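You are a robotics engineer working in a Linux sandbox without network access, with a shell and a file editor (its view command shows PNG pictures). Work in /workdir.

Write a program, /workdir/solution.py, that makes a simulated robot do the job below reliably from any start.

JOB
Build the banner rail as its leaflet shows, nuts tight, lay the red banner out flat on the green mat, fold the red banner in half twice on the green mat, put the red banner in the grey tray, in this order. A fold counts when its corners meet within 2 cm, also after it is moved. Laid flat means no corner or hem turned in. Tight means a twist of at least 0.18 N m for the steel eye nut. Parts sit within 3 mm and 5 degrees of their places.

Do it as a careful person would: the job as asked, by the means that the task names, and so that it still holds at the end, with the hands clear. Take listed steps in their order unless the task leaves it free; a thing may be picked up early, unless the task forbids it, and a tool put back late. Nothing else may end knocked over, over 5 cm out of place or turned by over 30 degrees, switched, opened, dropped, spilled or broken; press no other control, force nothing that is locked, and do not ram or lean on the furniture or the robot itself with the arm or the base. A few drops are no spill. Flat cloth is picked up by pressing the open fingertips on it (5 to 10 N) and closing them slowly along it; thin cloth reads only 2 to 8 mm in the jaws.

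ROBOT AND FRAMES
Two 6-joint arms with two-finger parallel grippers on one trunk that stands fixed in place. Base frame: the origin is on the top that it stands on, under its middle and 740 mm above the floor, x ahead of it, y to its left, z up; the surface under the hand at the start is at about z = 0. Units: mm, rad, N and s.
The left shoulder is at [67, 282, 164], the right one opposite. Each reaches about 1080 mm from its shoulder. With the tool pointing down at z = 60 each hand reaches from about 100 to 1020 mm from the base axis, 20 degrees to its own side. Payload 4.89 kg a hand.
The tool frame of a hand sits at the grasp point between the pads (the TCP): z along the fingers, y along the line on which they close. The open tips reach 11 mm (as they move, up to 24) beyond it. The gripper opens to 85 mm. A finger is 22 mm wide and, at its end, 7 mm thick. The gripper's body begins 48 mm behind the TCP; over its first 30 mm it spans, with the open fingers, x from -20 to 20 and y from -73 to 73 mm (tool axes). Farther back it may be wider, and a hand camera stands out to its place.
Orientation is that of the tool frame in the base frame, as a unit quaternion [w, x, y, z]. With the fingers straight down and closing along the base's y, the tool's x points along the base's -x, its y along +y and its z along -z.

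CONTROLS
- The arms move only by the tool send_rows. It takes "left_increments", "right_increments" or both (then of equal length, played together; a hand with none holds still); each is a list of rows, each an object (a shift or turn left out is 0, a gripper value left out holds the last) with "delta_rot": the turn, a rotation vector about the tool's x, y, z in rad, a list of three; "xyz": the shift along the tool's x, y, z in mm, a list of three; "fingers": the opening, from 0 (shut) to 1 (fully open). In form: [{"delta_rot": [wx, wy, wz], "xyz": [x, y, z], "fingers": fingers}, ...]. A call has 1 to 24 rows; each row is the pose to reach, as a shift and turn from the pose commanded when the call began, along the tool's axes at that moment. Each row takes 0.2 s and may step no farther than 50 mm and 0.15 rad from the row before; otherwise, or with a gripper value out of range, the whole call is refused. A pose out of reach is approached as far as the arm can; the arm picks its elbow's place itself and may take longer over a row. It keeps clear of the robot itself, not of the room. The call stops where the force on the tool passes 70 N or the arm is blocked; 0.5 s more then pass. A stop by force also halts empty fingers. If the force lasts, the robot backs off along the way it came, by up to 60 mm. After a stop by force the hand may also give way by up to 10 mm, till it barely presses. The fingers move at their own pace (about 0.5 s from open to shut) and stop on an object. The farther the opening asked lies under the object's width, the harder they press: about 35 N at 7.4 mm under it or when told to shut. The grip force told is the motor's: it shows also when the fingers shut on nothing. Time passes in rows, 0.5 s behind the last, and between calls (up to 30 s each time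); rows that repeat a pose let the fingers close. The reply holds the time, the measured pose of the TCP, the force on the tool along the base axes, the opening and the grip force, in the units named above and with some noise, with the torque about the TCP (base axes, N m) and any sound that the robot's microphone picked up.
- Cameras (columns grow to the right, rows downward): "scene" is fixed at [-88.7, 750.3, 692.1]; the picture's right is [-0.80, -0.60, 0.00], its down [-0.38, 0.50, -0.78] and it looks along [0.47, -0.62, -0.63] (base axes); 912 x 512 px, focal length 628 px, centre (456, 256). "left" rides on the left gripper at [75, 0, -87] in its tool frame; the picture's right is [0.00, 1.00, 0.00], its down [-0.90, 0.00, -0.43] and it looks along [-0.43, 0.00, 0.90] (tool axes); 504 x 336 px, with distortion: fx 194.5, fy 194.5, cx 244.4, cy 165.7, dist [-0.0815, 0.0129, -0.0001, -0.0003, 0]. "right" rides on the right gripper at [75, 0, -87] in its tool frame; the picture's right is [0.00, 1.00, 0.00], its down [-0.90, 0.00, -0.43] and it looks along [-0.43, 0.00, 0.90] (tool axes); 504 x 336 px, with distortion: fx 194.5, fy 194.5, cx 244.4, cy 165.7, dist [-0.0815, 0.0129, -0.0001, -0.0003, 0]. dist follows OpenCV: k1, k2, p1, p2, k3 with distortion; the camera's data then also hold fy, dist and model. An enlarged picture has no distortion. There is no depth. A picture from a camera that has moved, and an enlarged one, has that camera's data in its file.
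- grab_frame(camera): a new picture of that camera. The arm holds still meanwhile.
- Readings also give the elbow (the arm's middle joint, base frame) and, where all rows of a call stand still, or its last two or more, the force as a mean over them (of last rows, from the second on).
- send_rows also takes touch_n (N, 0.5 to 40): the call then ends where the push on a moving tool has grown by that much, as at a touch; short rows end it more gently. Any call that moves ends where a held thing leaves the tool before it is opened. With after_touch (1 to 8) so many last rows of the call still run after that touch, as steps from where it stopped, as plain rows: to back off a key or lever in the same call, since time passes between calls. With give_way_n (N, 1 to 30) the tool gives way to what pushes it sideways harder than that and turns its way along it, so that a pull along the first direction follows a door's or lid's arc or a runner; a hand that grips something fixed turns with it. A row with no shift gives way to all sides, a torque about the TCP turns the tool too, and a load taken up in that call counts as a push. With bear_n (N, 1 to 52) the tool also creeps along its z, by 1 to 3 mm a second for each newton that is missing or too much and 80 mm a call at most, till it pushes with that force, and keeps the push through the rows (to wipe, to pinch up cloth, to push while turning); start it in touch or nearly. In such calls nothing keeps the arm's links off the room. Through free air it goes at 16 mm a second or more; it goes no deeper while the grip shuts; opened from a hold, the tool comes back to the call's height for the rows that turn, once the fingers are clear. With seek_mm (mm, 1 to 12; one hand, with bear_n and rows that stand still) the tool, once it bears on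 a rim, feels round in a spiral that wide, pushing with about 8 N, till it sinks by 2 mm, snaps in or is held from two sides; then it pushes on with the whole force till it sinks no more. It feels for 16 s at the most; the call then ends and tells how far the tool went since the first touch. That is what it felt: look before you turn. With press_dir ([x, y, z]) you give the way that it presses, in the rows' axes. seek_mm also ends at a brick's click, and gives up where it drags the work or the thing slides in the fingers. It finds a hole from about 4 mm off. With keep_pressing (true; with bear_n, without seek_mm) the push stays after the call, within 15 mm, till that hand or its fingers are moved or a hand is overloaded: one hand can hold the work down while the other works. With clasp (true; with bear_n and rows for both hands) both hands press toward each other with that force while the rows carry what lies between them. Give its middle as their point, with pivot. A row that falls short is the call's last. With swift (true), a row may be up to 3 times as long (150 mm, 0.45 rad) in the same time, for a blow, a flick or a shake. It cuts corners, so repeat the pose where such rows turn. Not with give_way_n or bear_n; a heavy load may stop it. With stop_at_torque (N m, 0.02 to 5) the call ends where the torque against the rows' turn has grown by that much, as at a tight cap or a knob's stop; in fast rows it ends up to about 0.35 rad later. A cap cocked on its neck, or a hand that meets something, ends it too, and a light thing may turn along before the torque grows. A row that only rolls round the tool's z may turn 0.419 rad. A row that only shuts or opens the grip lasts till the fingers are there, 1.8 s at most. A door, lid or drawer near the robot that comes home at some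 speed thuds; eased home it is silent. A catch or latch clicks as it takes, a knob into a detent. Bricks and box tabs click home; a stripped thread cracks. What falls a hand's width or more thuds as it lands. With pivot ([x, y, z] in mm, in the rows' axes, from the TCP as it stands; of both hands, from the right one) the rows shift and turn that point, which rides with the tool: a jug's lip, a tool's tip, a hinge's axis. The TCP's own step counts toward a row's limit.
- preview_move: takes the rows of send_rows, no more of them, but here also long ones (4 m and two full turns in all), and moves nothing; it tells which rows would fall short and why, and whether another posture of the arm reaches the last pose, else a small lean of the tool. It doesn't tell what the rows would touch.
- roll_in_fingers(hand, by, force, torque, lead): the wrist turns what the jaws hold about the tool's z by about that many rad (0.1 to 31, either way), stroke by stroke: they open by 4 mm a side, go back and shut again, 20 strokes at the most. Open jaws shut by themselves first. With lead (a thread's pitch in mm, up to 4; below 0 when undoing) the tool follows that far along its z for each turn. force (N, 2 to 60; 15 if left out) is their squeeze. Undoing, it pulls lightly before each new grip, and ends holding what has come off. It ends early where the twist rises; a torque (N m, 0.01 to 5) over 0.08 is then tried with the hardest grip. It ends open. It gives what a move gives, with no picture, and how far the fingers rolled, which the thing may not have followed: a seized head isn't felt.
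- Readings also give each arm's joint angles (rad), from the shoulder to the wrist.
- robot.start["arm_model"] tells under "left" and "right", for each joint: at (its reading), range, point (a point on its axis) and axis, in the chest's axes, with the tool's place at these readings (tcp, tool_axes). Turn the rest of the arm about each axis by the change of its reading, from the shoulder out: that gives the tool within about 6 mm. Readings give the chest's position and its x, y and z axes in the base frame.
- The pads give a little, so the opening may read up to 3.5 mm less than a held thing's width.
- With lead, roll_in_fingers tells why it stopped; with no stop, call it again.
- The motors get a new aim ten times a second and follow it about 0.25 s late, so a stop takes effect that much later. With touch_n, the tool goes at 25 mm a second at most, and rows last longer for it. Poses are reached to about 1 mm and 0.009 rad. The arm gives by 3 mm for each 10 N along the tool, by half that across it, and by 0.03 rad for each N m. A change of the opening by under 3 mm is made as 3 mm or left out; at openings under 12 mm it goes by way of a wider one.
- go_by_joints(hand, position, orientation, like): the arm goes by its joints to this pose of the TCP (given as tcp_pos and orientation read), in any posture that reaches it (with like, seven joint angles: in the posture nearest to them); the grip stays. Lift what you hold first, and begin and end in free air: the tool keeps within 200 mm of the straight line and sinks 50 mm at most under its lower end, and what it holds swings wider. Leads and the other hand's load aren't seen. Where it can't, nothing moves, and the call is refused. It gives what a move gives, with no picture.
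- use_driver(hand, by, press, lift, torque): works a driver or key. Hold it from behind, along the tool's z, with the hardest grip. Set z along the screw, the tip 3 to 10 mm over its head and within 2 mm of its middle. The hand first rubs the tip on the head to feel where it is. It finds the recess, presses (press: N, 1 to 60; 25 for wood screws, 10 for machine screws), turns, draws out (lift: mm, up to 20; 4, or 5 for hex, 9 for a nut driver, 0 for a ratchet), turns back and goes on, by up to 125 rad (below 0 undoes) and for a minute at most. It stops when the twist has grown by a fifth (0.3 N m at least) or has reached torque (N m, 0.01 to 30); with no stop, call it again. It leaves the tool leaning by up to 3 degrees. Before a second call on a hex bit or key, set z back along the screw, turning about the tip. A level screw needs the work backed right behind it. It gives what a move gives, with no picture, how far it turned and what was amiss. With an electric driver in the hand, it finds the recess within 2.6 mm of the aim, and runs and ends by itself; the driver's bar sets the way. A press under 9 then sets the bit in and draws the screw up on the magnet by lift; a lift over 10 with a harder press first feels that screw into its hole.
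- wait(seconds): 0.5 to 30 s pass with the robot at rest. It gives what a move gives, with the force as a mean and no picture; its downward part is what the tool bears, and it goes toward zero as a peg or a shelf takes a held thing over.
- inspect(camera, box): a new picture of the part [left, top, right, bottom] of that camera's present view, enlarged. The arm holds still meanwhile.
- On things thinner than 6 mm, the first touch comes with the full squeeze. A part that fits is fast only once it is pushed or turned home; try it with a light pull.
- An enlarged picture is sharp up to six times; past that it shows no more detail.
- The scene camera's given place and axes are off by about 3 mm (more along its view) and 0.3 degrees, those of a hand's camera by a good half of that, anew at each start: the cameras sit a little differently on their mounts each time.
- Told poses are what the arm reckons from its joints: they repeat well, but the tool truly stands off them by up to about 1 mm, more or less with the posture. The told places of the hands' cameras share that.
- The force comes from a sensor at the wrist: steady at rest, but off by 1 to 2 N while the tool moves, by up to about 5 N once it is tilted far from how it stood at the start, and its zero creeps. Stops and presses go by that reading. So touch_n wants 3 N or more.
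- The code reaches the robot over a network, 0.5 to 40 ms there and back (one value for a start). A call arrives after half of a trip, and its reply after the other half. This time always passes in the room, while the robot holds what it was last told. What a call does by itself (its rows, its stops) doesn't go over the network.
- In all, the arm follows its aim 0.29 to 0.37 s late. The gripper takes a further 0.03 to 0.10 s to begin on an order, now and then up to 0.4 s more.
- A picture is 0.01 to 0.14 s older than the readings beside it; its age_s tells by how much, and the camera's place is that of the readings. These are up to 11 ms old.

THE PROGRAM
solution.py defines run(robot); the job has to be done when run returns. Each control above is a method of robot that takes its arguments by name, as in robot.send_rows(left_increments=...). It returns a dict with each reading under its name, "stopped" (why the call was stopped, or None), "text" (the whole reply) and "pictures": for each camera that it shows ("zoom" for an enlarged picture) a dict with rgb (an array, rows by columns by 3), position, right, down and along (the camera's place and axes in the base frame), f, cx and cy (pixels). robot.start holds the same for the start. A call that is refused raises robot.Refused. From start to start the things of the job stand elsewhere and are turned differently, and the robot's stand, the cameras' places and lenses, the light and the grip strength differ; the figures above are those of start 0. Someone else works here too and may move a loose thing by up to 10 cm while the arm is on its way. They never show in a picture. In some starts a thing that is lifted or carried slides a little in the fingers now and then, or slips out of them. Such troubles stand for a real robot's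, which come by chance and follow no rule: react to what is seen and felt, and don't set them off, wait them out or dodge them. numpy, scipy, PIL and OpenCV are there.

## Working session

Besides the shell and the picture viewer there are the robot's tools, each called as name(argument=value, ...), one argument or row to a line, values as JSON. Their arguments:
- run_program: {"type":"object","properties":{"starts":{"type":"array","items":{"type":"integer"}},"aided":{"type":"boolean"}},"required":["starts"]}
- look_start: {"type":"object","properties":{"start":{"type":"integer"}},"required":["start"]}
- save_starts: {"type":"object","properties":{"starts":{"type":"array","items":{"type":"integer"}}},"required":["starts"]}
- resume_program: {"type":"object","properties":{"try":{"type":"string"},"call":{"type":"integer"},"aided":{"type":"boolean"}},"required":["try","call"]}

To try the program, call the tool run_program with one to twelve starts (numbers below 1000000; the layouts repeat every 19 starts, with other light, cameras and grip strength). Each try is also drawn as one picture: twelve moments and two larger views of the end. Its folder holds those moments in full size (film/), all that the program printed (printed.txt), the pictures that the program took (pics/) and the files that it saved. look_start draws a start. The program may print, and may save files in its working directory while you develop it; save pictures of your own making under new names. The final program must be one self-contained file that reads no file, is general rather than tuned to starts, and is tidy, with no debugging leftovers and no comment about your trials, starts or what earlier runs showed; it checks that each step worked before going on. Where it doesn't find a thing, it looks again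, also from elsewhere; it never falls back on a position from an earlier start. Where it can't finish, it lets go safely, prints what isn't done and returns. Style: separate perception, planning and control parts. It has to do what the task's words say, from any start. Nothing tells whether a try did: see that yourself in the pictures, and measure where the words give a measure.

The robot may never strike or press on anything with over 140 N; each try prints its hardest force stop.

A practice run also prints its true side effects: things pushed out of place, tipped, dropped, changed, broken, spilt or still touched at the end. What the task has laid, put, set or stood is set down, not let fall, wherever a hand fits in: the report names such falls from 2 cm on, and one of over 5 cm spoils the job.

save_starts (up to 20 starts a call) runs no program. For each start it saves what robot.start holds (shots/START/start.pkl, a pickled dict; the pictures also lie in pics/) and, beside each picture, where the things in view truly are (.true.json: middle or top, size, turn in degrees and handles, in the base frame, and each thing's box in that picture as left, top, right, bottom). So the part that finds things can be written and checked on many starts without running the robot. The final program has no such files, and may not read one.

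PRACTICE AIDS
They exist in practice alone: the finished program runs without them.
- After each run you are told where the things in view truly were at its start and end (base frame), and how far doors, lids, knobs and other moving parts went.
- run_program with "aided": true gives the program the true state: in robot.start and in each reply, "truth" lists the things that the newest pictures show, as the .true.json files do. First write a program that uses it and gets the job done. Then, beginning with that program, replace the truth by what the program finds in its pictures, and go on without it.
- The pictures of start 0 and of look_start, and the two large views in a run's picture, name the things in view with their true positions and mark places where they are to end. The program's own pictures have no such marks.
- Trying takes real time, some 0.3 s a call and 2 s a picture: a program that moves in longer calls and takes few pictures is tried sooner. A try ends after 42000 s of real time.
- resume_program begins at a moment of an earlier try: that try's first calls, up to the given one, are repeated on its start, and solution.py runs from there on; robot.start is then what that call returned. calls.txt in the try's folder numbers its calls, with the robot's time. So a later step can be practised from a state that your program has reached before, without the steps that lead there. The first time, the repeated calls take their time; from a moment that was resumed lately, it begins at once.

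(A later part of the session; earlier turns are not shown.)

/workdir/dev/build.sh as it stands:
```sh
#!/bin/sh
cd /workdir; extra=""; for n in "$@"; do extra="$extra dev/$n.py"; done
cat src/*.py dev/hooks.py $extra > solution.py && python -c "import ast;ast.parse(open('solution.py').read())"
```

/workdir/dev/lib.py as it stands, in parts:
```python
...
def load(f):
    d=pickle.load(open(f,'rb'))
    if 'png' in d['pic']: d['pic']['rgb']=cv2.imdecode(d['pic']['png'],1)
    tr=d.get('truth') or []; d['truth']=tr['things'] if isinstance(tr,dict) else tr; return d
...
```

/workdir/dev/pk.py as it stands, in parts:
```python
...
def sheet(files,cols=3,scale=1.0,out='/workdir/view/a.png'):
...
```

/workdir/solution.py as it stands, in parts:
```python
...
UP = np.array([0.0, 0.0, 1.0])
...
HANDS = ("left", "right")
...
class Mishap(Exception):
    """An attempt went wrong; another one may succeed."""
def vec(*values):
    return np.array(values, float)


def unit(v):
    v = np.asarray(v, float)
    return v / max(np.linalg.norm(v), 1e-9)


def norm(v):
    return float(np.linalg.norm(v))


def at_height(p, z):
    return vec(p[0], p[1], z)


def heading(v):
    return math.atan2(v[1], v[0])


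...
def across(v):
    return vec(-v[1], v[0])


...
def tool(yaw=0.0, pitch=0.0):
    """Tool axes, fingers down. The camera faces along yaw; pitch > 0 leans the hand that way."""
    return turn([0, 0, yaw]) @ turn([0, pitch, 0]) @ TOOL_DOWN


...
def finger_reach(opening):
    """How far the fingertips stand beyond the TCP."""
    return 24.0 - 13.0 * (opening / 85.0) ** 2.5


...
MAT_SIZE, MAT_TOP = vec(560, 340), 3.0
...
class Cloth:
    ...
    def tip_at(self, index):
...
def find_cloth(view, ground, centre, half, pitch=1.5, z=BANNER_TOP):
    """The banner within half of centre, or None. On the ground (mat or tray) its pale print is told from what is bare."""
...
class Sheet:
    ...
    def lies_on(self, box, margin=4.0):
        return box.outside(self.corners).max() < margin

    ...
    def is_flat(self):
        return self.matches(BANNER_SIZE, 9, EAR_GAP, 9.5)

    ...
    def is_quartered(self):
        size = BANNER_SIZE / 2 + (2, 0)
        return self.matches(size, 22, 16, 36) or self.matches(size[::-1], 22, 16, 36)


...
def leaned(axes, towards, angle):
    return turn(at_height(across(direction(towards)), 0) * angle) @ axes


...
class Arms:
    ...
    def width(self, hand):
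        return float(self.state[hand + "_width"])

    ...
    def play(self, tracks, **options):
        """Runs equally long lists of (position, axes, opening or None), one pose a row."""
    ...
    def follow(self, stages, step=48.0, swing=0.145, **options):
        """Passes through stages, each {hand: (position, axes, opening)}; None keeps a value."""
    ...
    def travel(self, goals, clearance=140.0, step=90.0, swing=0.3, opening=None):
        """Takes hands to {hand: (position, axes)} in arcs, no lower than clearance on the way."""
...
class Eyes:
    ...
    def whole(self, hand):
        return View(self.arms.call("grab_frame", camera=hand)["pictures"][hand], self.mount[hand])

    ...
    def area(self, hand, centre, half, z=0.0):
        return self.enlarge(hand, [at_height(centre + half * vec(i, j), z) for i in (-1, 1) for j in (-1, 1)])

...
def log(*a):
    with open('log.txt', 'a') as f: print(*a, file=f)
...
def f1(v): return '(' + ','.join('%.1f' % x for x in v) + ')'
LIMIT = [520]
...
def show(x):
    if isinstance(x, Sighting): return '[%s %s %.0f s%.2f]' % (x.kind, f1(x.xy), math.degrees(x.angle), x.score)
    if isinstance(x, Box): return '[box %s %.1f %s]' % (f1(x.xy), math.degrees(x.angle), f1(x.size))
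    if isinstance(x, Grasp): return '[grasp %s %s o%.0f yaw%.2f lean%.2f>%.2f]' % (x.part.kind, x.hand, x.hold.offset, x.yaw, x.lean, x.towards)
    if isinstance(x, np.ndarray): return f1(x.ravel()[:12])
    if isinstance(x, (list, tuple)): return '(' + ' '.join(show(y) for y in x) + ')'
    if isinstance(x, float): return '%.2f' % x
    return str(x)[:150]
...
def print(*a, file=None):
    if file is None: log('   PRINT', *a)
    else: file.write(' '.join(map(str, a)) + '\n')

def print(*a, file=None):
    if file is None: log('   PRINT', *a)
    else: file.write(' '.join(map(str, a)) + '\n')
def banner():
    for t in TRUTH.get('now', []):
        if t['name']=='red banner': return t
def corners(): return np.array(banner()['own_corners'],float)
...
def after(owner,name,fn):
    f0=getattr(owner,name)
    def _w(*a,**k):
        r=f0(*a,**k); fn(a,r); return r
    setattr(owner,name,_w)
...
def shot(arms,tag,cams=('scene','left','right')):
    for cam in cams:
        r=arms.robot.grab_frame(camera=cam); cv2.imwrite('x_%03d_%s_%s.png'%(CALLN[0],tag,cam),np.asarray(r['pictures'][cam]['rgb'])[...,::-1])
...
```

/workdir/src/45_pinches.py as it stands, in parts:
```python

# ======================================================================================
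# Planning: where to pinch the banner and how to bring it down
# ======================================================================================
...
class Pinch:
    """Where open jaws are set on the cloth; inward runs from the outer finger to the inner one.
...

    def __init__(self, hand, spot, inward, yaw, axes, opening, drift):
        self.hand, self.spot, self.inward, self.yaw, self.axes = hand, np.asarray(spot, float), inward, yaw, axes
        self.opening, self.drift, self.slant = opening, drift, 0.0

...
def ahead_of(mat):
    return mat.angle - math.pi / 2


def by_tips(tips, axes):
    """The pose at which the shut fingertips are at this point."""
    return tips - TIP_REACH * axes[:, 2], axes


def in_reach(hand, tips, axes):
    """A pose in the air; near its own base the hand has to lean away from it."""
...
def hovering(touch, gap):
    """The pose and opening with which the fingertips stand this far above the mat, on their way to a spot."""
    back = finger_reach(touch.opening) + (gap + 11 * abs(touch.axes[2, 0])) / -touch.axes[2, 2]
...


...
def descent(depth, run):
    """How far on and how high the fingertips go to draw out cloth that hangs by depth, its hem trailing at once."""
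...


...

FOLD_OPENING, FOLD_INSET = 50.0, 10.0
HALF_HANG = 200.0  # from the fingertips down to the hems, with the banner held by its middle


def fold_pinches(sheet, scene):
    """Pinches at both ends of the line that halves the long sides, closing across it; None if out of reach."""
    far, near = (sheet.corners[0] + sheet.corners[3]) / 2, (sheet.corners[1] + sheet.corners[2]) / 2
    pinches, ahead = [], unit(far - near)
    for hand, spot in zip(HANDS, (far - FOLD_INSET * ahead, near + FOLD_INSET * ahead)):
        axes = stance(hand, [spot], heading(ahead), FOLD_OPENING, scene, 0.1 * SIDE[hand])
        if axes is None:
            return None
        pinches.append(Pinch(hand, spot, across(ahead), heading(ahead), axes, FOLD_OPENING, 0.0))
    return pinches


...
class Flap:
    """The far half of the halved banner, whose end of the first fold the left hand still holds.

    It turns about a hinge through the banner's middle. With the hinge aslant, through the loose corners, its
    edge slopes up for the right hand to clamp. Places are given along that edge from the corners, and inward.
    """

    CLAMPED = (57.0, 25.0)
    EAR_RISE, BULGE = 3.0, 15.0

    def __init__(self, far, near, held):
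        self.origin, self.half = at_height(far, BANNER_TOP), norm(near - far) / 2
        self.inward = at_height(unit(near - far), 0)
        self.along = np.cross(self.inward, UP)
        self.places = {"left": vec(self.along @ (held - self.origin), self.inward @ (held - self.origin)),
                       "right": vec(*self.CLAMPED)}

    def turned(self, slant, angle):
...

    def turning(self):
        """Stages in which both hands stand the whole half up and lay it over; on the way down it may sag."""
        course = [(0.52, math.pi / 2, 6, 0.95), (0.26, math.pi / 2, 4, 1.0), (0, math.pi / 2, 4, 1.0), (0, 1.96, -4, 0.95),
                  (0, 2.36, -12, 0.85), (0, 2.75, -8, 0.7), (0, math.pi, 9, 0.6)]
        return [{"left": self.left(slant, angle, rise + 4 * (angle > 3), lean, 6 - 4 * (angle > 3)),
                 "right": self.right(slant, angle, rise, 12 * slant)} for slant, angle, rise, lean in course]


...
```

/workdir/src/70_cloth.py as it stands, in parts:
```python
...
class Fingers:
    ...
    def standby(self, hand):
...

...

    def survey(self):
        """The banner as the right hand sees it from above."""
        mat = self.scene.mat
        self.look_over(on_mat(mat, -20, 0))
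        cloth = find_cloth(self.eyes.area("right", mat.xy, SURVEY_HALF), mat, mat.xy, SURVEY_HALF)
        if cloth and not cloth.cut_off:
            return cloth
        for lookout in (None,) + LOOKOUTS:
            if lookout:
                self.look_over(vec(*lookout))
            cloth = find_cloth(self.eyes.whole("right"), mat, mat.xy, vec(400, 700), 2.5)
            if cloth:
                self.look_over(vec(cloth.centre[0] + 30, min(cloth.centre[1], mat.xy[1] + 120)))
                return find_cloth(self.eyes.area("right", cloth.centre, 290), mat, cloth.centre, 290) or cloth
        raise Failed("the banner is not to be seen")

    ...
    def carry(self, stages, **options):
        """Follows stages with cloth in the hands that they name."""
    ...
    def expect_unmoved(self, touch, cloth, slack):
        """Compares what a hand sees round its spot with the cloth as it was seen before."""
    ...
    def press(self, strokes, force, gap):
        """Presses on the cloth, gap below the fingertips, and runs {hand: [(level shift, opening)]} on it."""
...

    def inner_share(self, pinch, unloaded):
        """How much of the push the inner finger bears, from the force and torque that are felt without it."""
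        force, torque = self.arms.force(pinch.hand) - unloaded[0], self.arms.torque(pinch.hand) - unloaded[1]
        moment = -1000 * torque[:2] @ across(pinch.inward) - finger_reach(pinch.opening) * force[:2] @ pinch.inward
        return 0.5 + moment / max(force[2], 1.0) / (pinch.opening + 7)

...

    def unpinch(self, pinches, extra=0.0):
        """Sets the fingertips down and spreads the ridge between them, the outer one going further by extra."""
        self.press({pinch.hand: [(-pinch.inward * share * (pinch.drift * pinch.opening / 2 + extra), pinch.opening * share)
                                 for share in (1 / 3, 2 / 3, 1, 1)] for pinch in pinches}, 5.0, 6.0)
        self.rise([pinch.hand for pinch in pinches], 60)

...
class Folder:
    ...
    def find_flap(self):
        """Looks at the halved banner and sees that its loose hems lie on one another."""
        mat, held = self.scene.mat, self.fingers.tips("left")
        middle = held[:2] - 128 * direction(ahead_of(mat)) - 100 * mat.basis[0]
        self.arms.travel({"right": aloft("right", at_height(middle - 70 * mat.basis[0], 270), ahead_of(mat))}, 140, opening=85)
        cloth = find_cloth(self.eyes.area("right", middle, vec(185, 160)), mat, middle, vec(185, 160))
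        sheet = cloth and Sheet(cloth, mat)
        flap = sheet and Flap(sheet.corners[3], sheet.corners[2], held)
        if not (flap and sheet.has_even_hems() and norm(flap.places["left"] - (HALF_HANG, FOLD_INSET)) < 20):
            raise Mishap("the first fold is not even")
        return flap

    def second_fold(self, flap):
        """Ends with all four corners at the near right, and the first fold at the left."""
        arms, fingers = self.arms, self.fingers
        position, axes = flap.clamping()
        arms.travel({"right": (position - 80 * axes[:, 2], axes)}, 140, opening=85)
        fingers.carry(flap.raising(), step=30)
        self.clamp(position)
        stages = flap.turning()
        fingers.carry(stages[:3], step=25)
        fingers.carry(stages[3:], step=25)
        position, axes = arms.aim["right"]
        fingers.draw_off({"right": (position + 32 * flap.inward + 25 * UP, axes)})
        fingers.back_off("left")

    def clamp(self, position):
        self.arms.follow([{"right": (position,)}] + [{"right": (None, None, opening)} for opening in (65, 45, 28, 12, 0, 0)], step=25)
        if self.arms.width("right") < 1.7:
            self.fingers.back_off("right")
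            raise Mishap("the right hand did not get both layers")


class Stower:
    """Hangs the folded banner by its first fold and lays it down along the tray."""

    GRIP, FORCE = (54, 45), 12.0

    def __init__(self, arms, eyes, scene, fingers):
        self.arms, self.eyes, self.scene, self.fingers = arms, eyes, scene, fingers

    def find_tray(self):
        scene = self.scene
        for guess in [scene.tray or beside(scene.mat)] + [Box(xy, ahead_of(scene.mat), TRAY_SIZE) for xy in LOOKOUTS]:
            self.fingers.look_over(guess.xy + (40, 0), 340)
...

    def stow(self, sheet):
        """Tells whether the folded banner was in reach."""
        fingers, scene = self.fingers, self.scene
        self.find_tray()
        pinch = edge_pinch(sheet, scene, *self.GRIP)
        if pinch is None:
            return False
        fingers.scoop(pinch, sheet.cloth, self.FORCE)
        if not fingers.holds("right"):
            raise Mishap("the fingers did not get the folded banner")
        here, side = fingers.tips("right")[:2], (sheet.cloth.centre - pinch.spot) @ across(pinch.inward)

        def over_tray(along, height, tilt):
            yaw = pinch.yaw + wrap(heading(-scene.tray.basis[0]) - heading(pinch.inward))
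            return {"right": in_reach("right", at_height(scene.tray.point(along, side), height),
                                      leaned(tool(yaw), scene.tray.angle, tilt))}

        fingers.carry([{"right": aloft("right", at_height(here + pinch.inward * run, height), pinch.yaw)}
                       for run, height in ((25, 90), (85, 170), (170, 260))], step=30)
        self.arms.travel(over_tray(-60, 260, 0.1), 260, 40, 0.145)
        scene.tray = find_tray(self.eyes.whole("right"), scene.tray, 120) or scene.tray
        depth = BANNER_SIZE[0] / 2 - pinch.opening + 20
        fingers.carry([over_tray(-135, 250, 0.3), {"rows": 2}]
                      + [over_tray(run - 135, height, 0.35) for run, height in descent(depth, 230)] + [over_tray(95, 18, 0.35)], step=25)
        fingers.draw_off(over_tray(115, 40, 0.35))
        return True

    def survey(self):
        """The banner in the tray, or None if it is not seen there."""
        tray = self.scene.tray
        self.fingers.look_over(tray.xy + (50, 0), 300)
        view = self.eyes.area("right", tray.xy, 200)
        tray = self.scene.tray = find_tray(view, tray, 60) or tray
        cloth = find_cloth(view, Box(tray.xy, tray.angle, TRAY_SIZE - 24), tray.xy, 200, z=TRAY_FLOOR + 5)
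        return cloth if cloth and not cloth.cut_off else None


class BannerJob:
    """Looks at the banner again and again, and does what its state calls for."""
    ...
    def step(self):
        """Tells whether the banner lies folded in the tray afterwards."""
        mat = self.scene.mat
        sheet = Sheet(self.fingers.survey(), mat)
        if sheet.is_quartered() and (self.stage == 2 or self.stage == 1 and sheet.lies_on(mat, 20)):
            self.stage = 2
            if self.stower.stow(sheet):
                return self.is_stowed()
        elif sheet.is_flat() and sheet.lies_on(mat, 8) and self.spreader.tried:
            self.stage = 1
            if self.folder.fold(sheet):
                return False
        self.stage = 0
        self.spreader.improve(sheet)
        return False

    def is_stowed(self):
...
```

```bash
cd /workdir && cp -r src /tmp/src_v6 && python - <<'E'
import re
p='src/45_pinches.py'; s=open(p).read()
# first fold: far pinch a little to the left
s=s.replace('''    pinches, ahead = [], unit(far - near)
    for hand, spot in zip(HANDS, (far - FOLD_INSET * ahead, near + FOLD_INSET * ahead)):''','''    pinches, ahead = [], unit(far - near)
    for hand, spot in zip(HANDS, (far - FOLD_INSET * ahead + FOLD_SPARE * across(ahead), near + FOLD_INSET * ahead)):''')
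s=s.replace('''FOLD_OPENING, FOLD_INSET = 50.0, 10.0
''','''FOLD_OPENING, FOLD_INSET = 50.0, 10.0
FOLD_SPARE = 2.5  # left over in the upper layer, which the second fold draws back
''')
s=s.replace('''    EAR_RISE, BULGE = 3.0, 15.0
''','''    EAR_RISE, BULGE, OVERLAP = 3.0, 15.0, 4.5
''')
a=s.index('    def turning(self):'); b=s.index('# ======================================================================================\n# Planning: sliding')
s=s[:a]+'''    def standing(self):
        """Stages in which both hands stand the whole half up."""
        return [{"left": self.left(slant, math.pi / 2, rise, lean, 6), "right": self.right(slant, math.pi / 2, rise, 12 * slant)}
                for slant, rise, lean in ((0.52, 6, 0.95), (0.26, 4, 1.0), (0, 4, 1.0))]

    def near_corner(self):
        return (self.origin + 2 * self.half * self.inward)[:2]

    def laying(self, corner):
        """Stages in which both hands lay the half over onto the near corner; on the way down it may sag."""
        drift = at_height(corner - self.near_corner(), 0) + self.OVERLAP * (self.inward - self.along)
        stages = []
        for angle, rise, lean, share in ((1.96, -4, 0.95, 0.3), (2.36, -12, 0.85, 0.6), (2.75, -8, 0.7, 0.9), (math.pi, 9, 0.6, 1)):
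            left, right = self.left(0, angle, rise + 4 * (angle > 3), lean, 6 - 4 * (angle > 3)), self.right(0, angle, rise)
            stages.append({"left": (left[0] + 0.6 * share * drift, left[1]), "right": (right[0] + share * drift, right[1])})
        return stages


# ======================================================================================
# Planning: taking the folded banner
# ======================================================================================

class Packet:
    """The quartered banner. Places are given along its right side from the four corners, and inward.

    The left jaws push the second fold up into an arch. The right hand's lower finger enters it, runs back
    under all four layers like a paper knife, and clamps them at the corners.
    """

    LEAN, SLANT, OPENING = 0.85, 0.95, 44.0
    CLAMPED = (24.0, 23.0)
    HANG = 200.0

    def __init__(self, sheet):
        self.origin, side = sheet.corners[2], sheet.corners[3] - sheet.corners[2]
        self.length, self.along, self.inward = norm(side), unit(side), across(unit(side))

    def point(self, along, inward):
        return self.origin + along * self.along + inward * self.inward

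    def arching(self, opening):
        """Where the left hand stands; its near finger stays put and bears the load."""
        axes = leaned(tool(heading(self.inward)), heading(self.inward), 0.3)
        return Pinch("left", self.point(self.length - 77 + opening / 2, 92), -self.along, heading(self.inward),
                     leaned(axes, heading(self.along), 1.2 / (opening + 7)), opening, 1.0)

    def knife(self, along, inward, gap, opening=OPENING):
        """The right hand's pose with the tip of its lower finger a gap above a place."""
        way = heading(self.along) - self.SLANT
        axes = leaned(tool(way + math.pi / 2), way, self.LEAN)
        tip = at_height(self.point(along, inward), MAT_TOP + 7 * math.sin(self.LEAN) + gap)
        return tip + opening / 2 * axes[:, 1] - finger_reach(opening) * axes[:, 2], axes

    def entering(self, gap):
        """The knife's poses from beside the arch to the corners."""
        return [self.knife(*place, gap) for place in (
            (self.length - 40, -24), (self.length - 63, 12), (self.length - 78, self.CLAMPED[1]), self.CLAMPED)]

    def clamping(self):
        """Stages in which the jaws close toward the lower finger; the arm, being slower, is sent ahead."""
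        stages = []
        for placed, opening in ((34, 44), (24, 34), (14, 24), (5, 14), (5, 0), (5, 0)):
            position, axes = self.knife(*self.CLAMPED, 0.8, placed)
            stages.append({"right": (position + 4 * axes[:, 1], axes, opening)})
        return stages

    def hanging(self, tips, way, pitch):
        """A stage in which the packet leaves the jaws against a way, sloping down by pitch."""
        down = -at_height(way, 0) * math.cos(pitch) - UP * math.sin(pitch)
        side, cos, sin = at_height(across(way), 0), math.cos(self.SLANT), math.sin(self.SLANT)
        return {"right": in_reach("right", tips, np.column_stack(
            [-sin * side - cos * down, np.cross(side, down), sin * down - cos * side]))}

    def lifting(self):
        return [self.hanging(at_height(self.point(self.CLAMPED[0] + along, self.CLAMPED[1] + inward), height), -self.inward, pitch)
                for along, inward, height, pitch in ((0, 10, 60, 1.0), (10, 45, 130, 1.25), (25, 105, 200, 1.45), (40, 170, 275, 1.57))]

    def over(self, tray, along, height, pitch):
        return self.hanging(at_height(tray.point(along, -40), height), tray.basis[0], pitch)

    def laying(self, tray):
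        """Stages that draw the packet along the tray as it comes down."""
        course = [(0, self.HANG + 55)] * 2 + descent(self.HANG, 215) + [(217, 26)]
        return [self.over(tray, run - 112, height, 1.22) for run, height in course]


'''+s[b:]
open(p,'w').write(s)

p='src/70_cloth.py'; s=open(p).read()
a=s.index('    def inner_share('); b=s.index('    def unpinch(')
s=s[:a]+s[b:]
s=s.replace('''ahead_of(mat))}, 140, opening=85)
        cloth = find_cloth(self.eyes.area("right", middle, vec(185, 160))''','''ahead_of(mat))}, 85, opening=85)
        cloth = find_cloth(self.eyes.area("right", middle, vec(185, 160))''')
s=s.replace('''        stages = flap.turning()
        fingers.carry(stages[:3], step=25)
        fingers.carry(stages[3:], step=25)
''','''        fingers.carry(flap.standing(), step=25)
        fingers.carry(flap.laying(self.find_near_corner(flap)), step=25)
''')
s=s.replace('''            raise Mishap("the right hand did not get both layers")
''','''            raise Mishap("the right hand did not get both layers")

    def find_near_corner(self, flap):
        """Where the corner that stays on the mat has been dragged to."""
        former = flap.near_corner()
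        cloth = find_cloth(self.eyes.area("right", former, 85), self.scene.mat, former, 85)
        corner = cloth and cloth.tip_at(np.argmax(cloth.outline @ (flap.inward - flap.along)[:2])).xy
        if corner is None or norm(corner - former) > 40:
            raise Mishap("the banner did not stay on its place")
        return corner
''')
a=s.index('class Stower:'); b=s.index('    def __init__',a)
s=s[:a]+'''class Stower:
    """Hangs the folded banner by its four corners and lays it down along the tray."""

'''+s[b:]
a=s.index('    def stow(self, sheet):'); b=s.index('    def survey(self):',a)
s=s[:a]+'''    def stow(self, sheet):
        arms, fingers, scene, packet = self.arms, self.fingers, self.scene, Packet(sheet)
        self.find_tray()
        self.arch(packet, sheet.cloth)
        self.clamp(packet)
        arms.travel({"left": fingers.standby("left")}, 140, opening=44)
        fingers.carry(packet.lifting(), step=30)
        arms.travel(packet.over(scene.tray, -60, 275, 1.4), 275, 40, 0.145)
        scene.tray = find_tray(self.eyes.whole("right"), scene.tray, 120) or scene.tray
        fingers.carry(packet.laying(scene.tray), step=25)
        tips, axes, out = fingers.tips("right"), arms.aim["right"][1], at_height(scene.tray.basis[0], 0)
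        arms.follow([{"right": (*by_tips(tips + out * run + UP * rise, axes), opening), "rows": 2}
                     for run, rise, opening in ((0, 0, 16), (14, 14, 20), (28, 45, 20), (28, 90, 38))], step=25)

    def arch(self, packet, cloth):
        """Brings both hands to the packet, and humps it up with the left one."""
        arms, wide, entry = self.arms, packet.arching(85), packet.entering(0.8)[0]
        arms.travel({"left": hovering(wide, 76)[:2], "right": (entry[0] - 130 * entry[1][:, 2], entry[1])}, 130, opening=85)
        self.fingers.expect_unmoved(wide, cloth, 14)
        arms.follow([{"left": hovering(wide, 8.4), "right": (*entry, packet.OPENING)}, {}], step=25)
        self.fingers.press({"left": []}, 7.0, 9.0)
        sunk = arms.aim["left"][0] - hovering(wide, 0)[0]
        openings = (85, 78, 70, 61, 52, 42, 42, 42, 42)
        poses = [hovering(packet.arching(opening), 0) for opening in openings[1:]]
        arms.play({"left": [(position + sunk, axes, opening) for (position, axes, _), opening in zip(poses, openings)]})

    def clamp(self, packet):
        arms = self.arms
        arms.follow([{"right": pose} for pose in packet.entering(0.8)[1:]], step=8)
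        arms.follow(packet.clamping())
        position = arms.aim["left"][0]
        arms.follow([{"left": (position + 8 * UP, None, 56)}, {"left": (position + 90 * UP,)}], step=30)
        if arms.width("right") < 3.6:
            arms.follow([{"right": (*packet.knife(packet.CLAMPED[0], inward, gap), packet.OPENING), "rows": 3}
                         for inward, gap in ((packet.CLAMPED[1], 2), (-30, 2), (-30, 80))], step=25)
            raise Mishap("the right hand did not get all four layers")

'''+s[b:]
s=s.replace('''        if sheet.is_quartered() and (self.stage == 2 or self.stage == 1 and sheet.lies_on(mat, 20)):
            self.stage = 2
            if self.stower.stow(sheet):
                return self.is_stowed()
        elif sheet.is_flat()''','''        if self.stage and sheet.is_quartered() and sheet.sides[0] > sheet.sides[1] and sheet.lies_on(mat, 15):
            self.stage = 2
            self.stower.stow(sheet)
            return self.is_stowed()
        if sheet.is_flat()''')
open(p,'w').write(s)
E
cat > dev/v3.py <<'E'
after(Folder,'find_near_corner',lambda a,r:log('   = near',f1(r),'drift',f1(r-a[1].near_corner())))
after(Stower,'clamp',lambda a,r:(log('   = WID%.1f'%a[0].arms.width('right')),shot(a[0].arms,'clamped',('right',))))
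after(Stower,'arch',lambda a,r:shot(a[0].arms,'arch',('right',)))
after(Packet,'over',lambda a,r:a[2]==105 and log('   = tray',show(a[1])))
def _end(a,r): log('   = STOWED',r); raise SystemError('end')
after(BannerJob,'is_stowed',_end)
LIMIT[0]=200
E
dev/build.sh f2 v3 && python - <<'E'
import numpy as np,math
G={}; exec(open('/workdir/solution.py').read(),G)
class S: corners=np.array([(396.3,44.0),(255.4,44.0),(248.5,-178.2),(391.9,-177.5)])
p=G['Packet'](S)
for e in p.entering(.8): print(e[0].round(1))
print([s['right'][0].round(1) for s in p.clamping()][-1])
print([s['right'][0].round(1) for s in p.lifting()][-1], np.linalg.det(p.lifting()[0]['right'][1]))
k=p.entering(.8)[0][1]; print(np.linalg.norm(G['rotvec_of'](k.T@p.lifting()[0]['right'][1])))
print(G['hovering'](p.arching(85),8.4)[0])
for xy,a in (((387,-535),-6),((329,-503),-5),((319,-582),8),((475,-522),20),((327,-535),-13)):
    t=G['Box'](np.array(xy,float),math.radians(a),G['TRAY_SIZE'])
    print([(s['right'][0].round().tolist(),s['right'][1][:,2].round(2).tolist()) for s in p.laying(t)][1::5])
E
dev/mk.sh 4
```

```text
[ 353.  -203.    39.8]
[ 329.8 -167.1   39.8]
[ 314.7 -156.2   39.8]
[ 273.3 -156.4   39.8]
[ 280.4 -166.2   29.8]
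[325.5  15.2 294.5] 1.0000000000000002
0.5766181494209699
[357.20689496 -78.81324084  25.15825321]
[([280.0, -550.0, 273.0], [-0.34, -0.55, -0.76]), ([495.0, -573.0, 44.0], [-0.34, -0.55, -0.76])]
[([225.0, -522.0, 273.0], [-0.48, -0.45, -0.76]), ([438.0, -539.0, 44.0], [-0.33, -0.56, -0.76])]
[([223.0, -629.0, 275.0], [-0.38, -0.36, -0.85]), ([433.0, -592.0, 44.0], [-0.2, -0.61, -0.76])]
[([385.0, -582.0, 273.0], [-0.06, -0.64, -0.76]), ([589.0, -508.0, 44.0], [-0.06, -0.64, -0.76])]
[([221.0, -539.0, 273.0], [-0.5, -0.42, -0.76]), ([430.0, -586.0, 44.0], [-0.4, -0.5, -0.76])]
== 372 -100
 0.91|WIP| 0.91|STR| 1.00|FLAT|FOLD2|   WARN {'near': (77, 11, [222, 28, 37, 219, -118, 31])}|   WARN {'near': (77, 0, [222, 28, 37, 219, -118, 31])}|   WARN {'near': (110, 5, [222, 54, 119, 187, -118, 106])}| 0.24|STOW|   WARN {'near': (36, 5, [317, -72, 25, 312, -196, 39])}|   WARN {'near': (36, 0, [317, -72, 25, 312, -196, 39])}|   WARN {'near': (32, 2, [305, -70, 32, 312, -196, 39])}|   WARN {'near': (17, 9, [296, -69, 36, 268, -149, 39])}|   WARN {'near': (25, 2, [296, -69, 36, 245, -157, 33])}|   WARN {'near': (31, 0, [296, -69, 44, 247, -159, 29])}|   WARN {'near': (48, 9, [296, -69, 126, 240, -202, 118])}|   PRINT trying again: the right hand did not get all four layers|   WARN {'near': (48, 0, [296, -69, 126, 240, -202, 118])}|   WARN {'near': (46, 0, [296, -69, 129, 240, -202, 130])}|   WARN {'near': (78, 0, [320, -40, 150, 246, -207, 147]), 'right reach': -4}| 0.24|STOW|   WARN {'near': (36, 5, [317, -72, 25, 312, -196, 39])}|   WARN {'near': (36, 0, [317, -72, 25, 312, -196, 39])}|   WARN {'near': (32, 2, [305, -70, 32, 312, -196, 39])}|   WARN {'near': (17, 9, [296, -69, 36, 268, -149, 39])}|   WARN {'near': (25, 2, [296, -69, 36, 245, -157, 33])}|   WARN {'near': (31, 0,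 [296, -69, 44, 247, -159, 29])}|   WARN {'near': (48, 9, [296, -69, 126, 240, -202, 118])}|   PRINT trying again: the right hand did not get all four layers|   WARN {'near': (48, 0, [296, -69, 126, 240, -202, 118])}|   WARN {'near': (46, 0, [296, -69, 129, 240, -202, 130])}|   WARN {'near': (78, 0, [320, -40, 150, 246, -207, 147]), 'right reach': -4}| 0.24|STOW|   WARN {'near': (36, 5, [317, -72, 25, 312, -196, 39])}|   WARN {'near': (36, 0, [317, -72, 25, 312, -196, 39])}|
== 372 -150
 0.91|WIP| 0.91|STR| 1.00|FLAT|FOLD2|   WARN {'near': (77, 11, [222, 28, 37, 219, -118, 31])}|   WARN {'near': (77, 0, [222, 28, 37, 219, -118, 31])}|   WARN {'near': (110, 5, [222, 54, 119, 187, -118, 106])}| 0.24|STOW|   WARN {'near': (36, 5, [317, -73, 25, 312, -197, 39])}|   WARN {'near': (36, 0, [317, -73, 25, 312, -197, 39])}|   WARN {'near': (32, 2, [305, -70, 32, 312, -197, 39])}|   WARN {'near': (17, 9, [296, -69, 36, 268, -150, 39])}|   WARN {'near': (25, 2, [296, -69, 36, 245, -157, 33])}|   WARN {'near': (31, 0, [296, -69, 44, 247, -160, 29])}|   WARN {'near': (48, 9, [296, -69, 126, 240, -203, 118])}|   PRINT trying again: the right hand did not get all four layers|   WARN {'near': (48, 0, [296, -69, 126, 240, -203, 118])}|   WARN {'near': (46, 0, [296, -69, 129, 240, -203, 129])}|   WARN {'near': (77, 0, [318, -42, 150, 248, -211, 147])}| 0.24|STOW|   WARN {'near': (36, 5, [317, -73, 25, 312, -197, 39])}|   WARN {'near': (36, 0, [317, -73, 25, 312, -197, 39])}|   WARN {'near': (32, 2, [305, -70, 32, 312, -197, 39])}|   WARN {'near': (17, 9, [296, -69, 36, 268, -150, 39])}|   WARN {'near': (25, 2, [296, -69, 36, 245, -157, 33])}|   WARN {'near': (31, 0, [296, -69, 44, 247, -160, 29])}|   WARN {'near': (48, 9, [296, -69, 126, 240, -203, 118])}|   PRINT trying again: the right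 hand did not get all four layers|   WARN {'near': (48, 0, [296, -69, 126, 240, -203, 118])}|   WARN {'near': (46, 0, [296, -69, 129, 240, -203, 129])}|   WARN {'near': (77, 0, [318, -42, 150, 248, -211, 147])}| 0.24|STOW|   WARN {'near': (36, 5, [317, -73, 25, 312, -197, 39])}|   WARN {'near': (36, 0, [317, -73, 25, 312, -197, 39])}|
== 322 -150
 0.91|WIP| 0.91|STR| 1.00|FLAT|FOLD2|   WARN {'near': (75, 11, [172, 28, 37, 169, -118, 31])}|   WARN {'near': (75, 0, [172, 28, 37, 169, -118, 31])}|   WARN {'near': (103, 5, [173, 51, 121, 137, -118, 106])}| 0.24|STOW|   WARN {'near': (36, 5, [267, -73, 25, 262, -197, 39])}|   WARN {'near': (36, 0, [267, -73, 25, 262, -197, 39])}|   WARN {'near': (32, 2, [255, -70, 32, 262, -197, 39])}|   WARN {'near': (17, 9, [246, -69, 36, 218, -150, 39]), 'right reach': -2}|   WARN {'right reach': -2, 'near': (25, 2, [246, -69, 36, 195, -157, 33])}|   WARN {'near': (31, 0, [246, -69, 44, 197, -160, 29])}|   WARN {'right reach': -22, 'near': (48, 9, [246, -69, 126, 190, -203, 118])}|   PRINT trying again: the right hand did not get all four layers|   WARN {'right reach': -22, 'near': (48, 0, [246, -69, 126, 190, -203, 118])}|   WARN {'right reach': -9, 'near': (29, 0, [246, -69, 130, 199, -188, 129])}|   WARN {'right reach': -15, 'near': (61, 0, [269, -42, 150, 207, -197, 147])}| 0.24|STOW|   WARN {'near': (36, 5, [267, -73, 25, 262, -197, 39])}|   WARN {'near': (36, 0, [267, -73, 25, 262, -197, 39])}|   WARN {'near': (32, 2, [255, -70, 32, 262, -197, 39])}|   WARN {'near': (17, 9, [246, -69, 36, 218, -150, 39]), 'right reach': -2}|   WARN {'right reach': -2, 'near': (25, 2, [246, -69, 36, 195, -157, 33])}|   WARN {'near': (31, 0, [246, -69, 44, 197, -160, 29])}|   WARN {'right reach': -22, 'near': (48, 9, [246, -69, 126, 190, -203, 118])}|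   PRINT trying again: the right hand did not get all four layers|   WARN {'right reach': -22, 'near': (48, 0, [246, -69, 126, 190, -203, 118])}|   WARN {'right reach': -9, 'near': (29, 0, [246, -69, 130, 199, -188, 129])}|   WARN {'right reach': -15, 'near': (61, 0, [269, -42, 150, 207, -197, 147])}| 0.24|STOW|   WARN {'near': (36, 5, [267, -73, 25, 262, -197, 39])}|   WARN {'near': (36, 0, [267, -73, 25, 262, -197, 39])}|
== 372 -50
 0.91|WIP| 0.91|STR| 1.00|FLAT|FOLD2|   WARN {'near': (77, 11, [222, 28, 37, 219, -118, 31])}|   WARN {'near': (77, 0, [222, 28, 37, 219, -118, 31])}|   WARN {'near': (110, 5, [222, 54, 119, 187, -118, 106])}| 0.24|STOW|   WARN {'near': (36, 5, [317, -72, 25, 313, -196, 39])}|   WARN {'near': (36, 0, [317, -72, 25, 313, -196, 39])}|   WARN {'near': (32, 2, [305, -69, 32, 313, -196, 39])}|   WARN {'near': (17, 9, [296, -68, 36, 267, -149, 39])}|   WARN {'near': (25, 2, [296, -68, 36, 245, -156, 33])}|   WARN {'near': (31, 0, [296, -68, 44, 247, -159, 29])}|   WARN {'near': (48, 9, [296, -68, 126, 240, -202, 118])}|   PRINT trying again: the right hand did not get all four layers|   WARN {'near': (48, 0, [296, -68, 126, 240, -202, 118])}|   WARN {'near': (46, 0, [296, -68, 129, 240, -202, 130])}|   WARN {'near': (78, 0, [323, -38, 149, 245, -204, 147])}| 0.24|STOW|   WARN {'near': (36, 5, [317, -72, 25, 313, -196, 39])}|   WARN {'near': (36, 0, [317, -72, 25, 313, -196, 39])}|   WARN {'near': (32, 2, [305, -69, 32, 313, -196, 39])}|   WARN {'near': (17, 9, [296, -68, 36, 267, -149, 39])}|   WARN {'near': (25, 2, [296, -68, 36, 245, -156, 33])}|   WARN {'near': (31, 0, [296, -68, 44, 247, -159, 29])}|   WARN {'near': (48, 9, [296, -68, 126, 240, -202, 118])}|   PRINT trying again: the right hand did not get all four layers|   WARN {'near': (48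, 0, [296, -68, 126, 240, -202, 118])}|   WARN {'near': (46, 0, [296, -68, 129, 240, -202, 130])}|   WARN {'near': (78, 0, [323, -38, 149, 245, -204, 147])}| 0.24|STOW|   WARN {'near': (36, 5, [317, -72, 25, 313, -196, 39])}|   WARN {'near': (36, 0, [317, -72, 25, 313, -196, 39])}|
```

```bash
cd /workdir && sed -i 's/LIMIT\[0\]=200/LIMIT[0]=235/' dev/v3.py && dev/build.sh f2 v3
```

```text
(no output)
```

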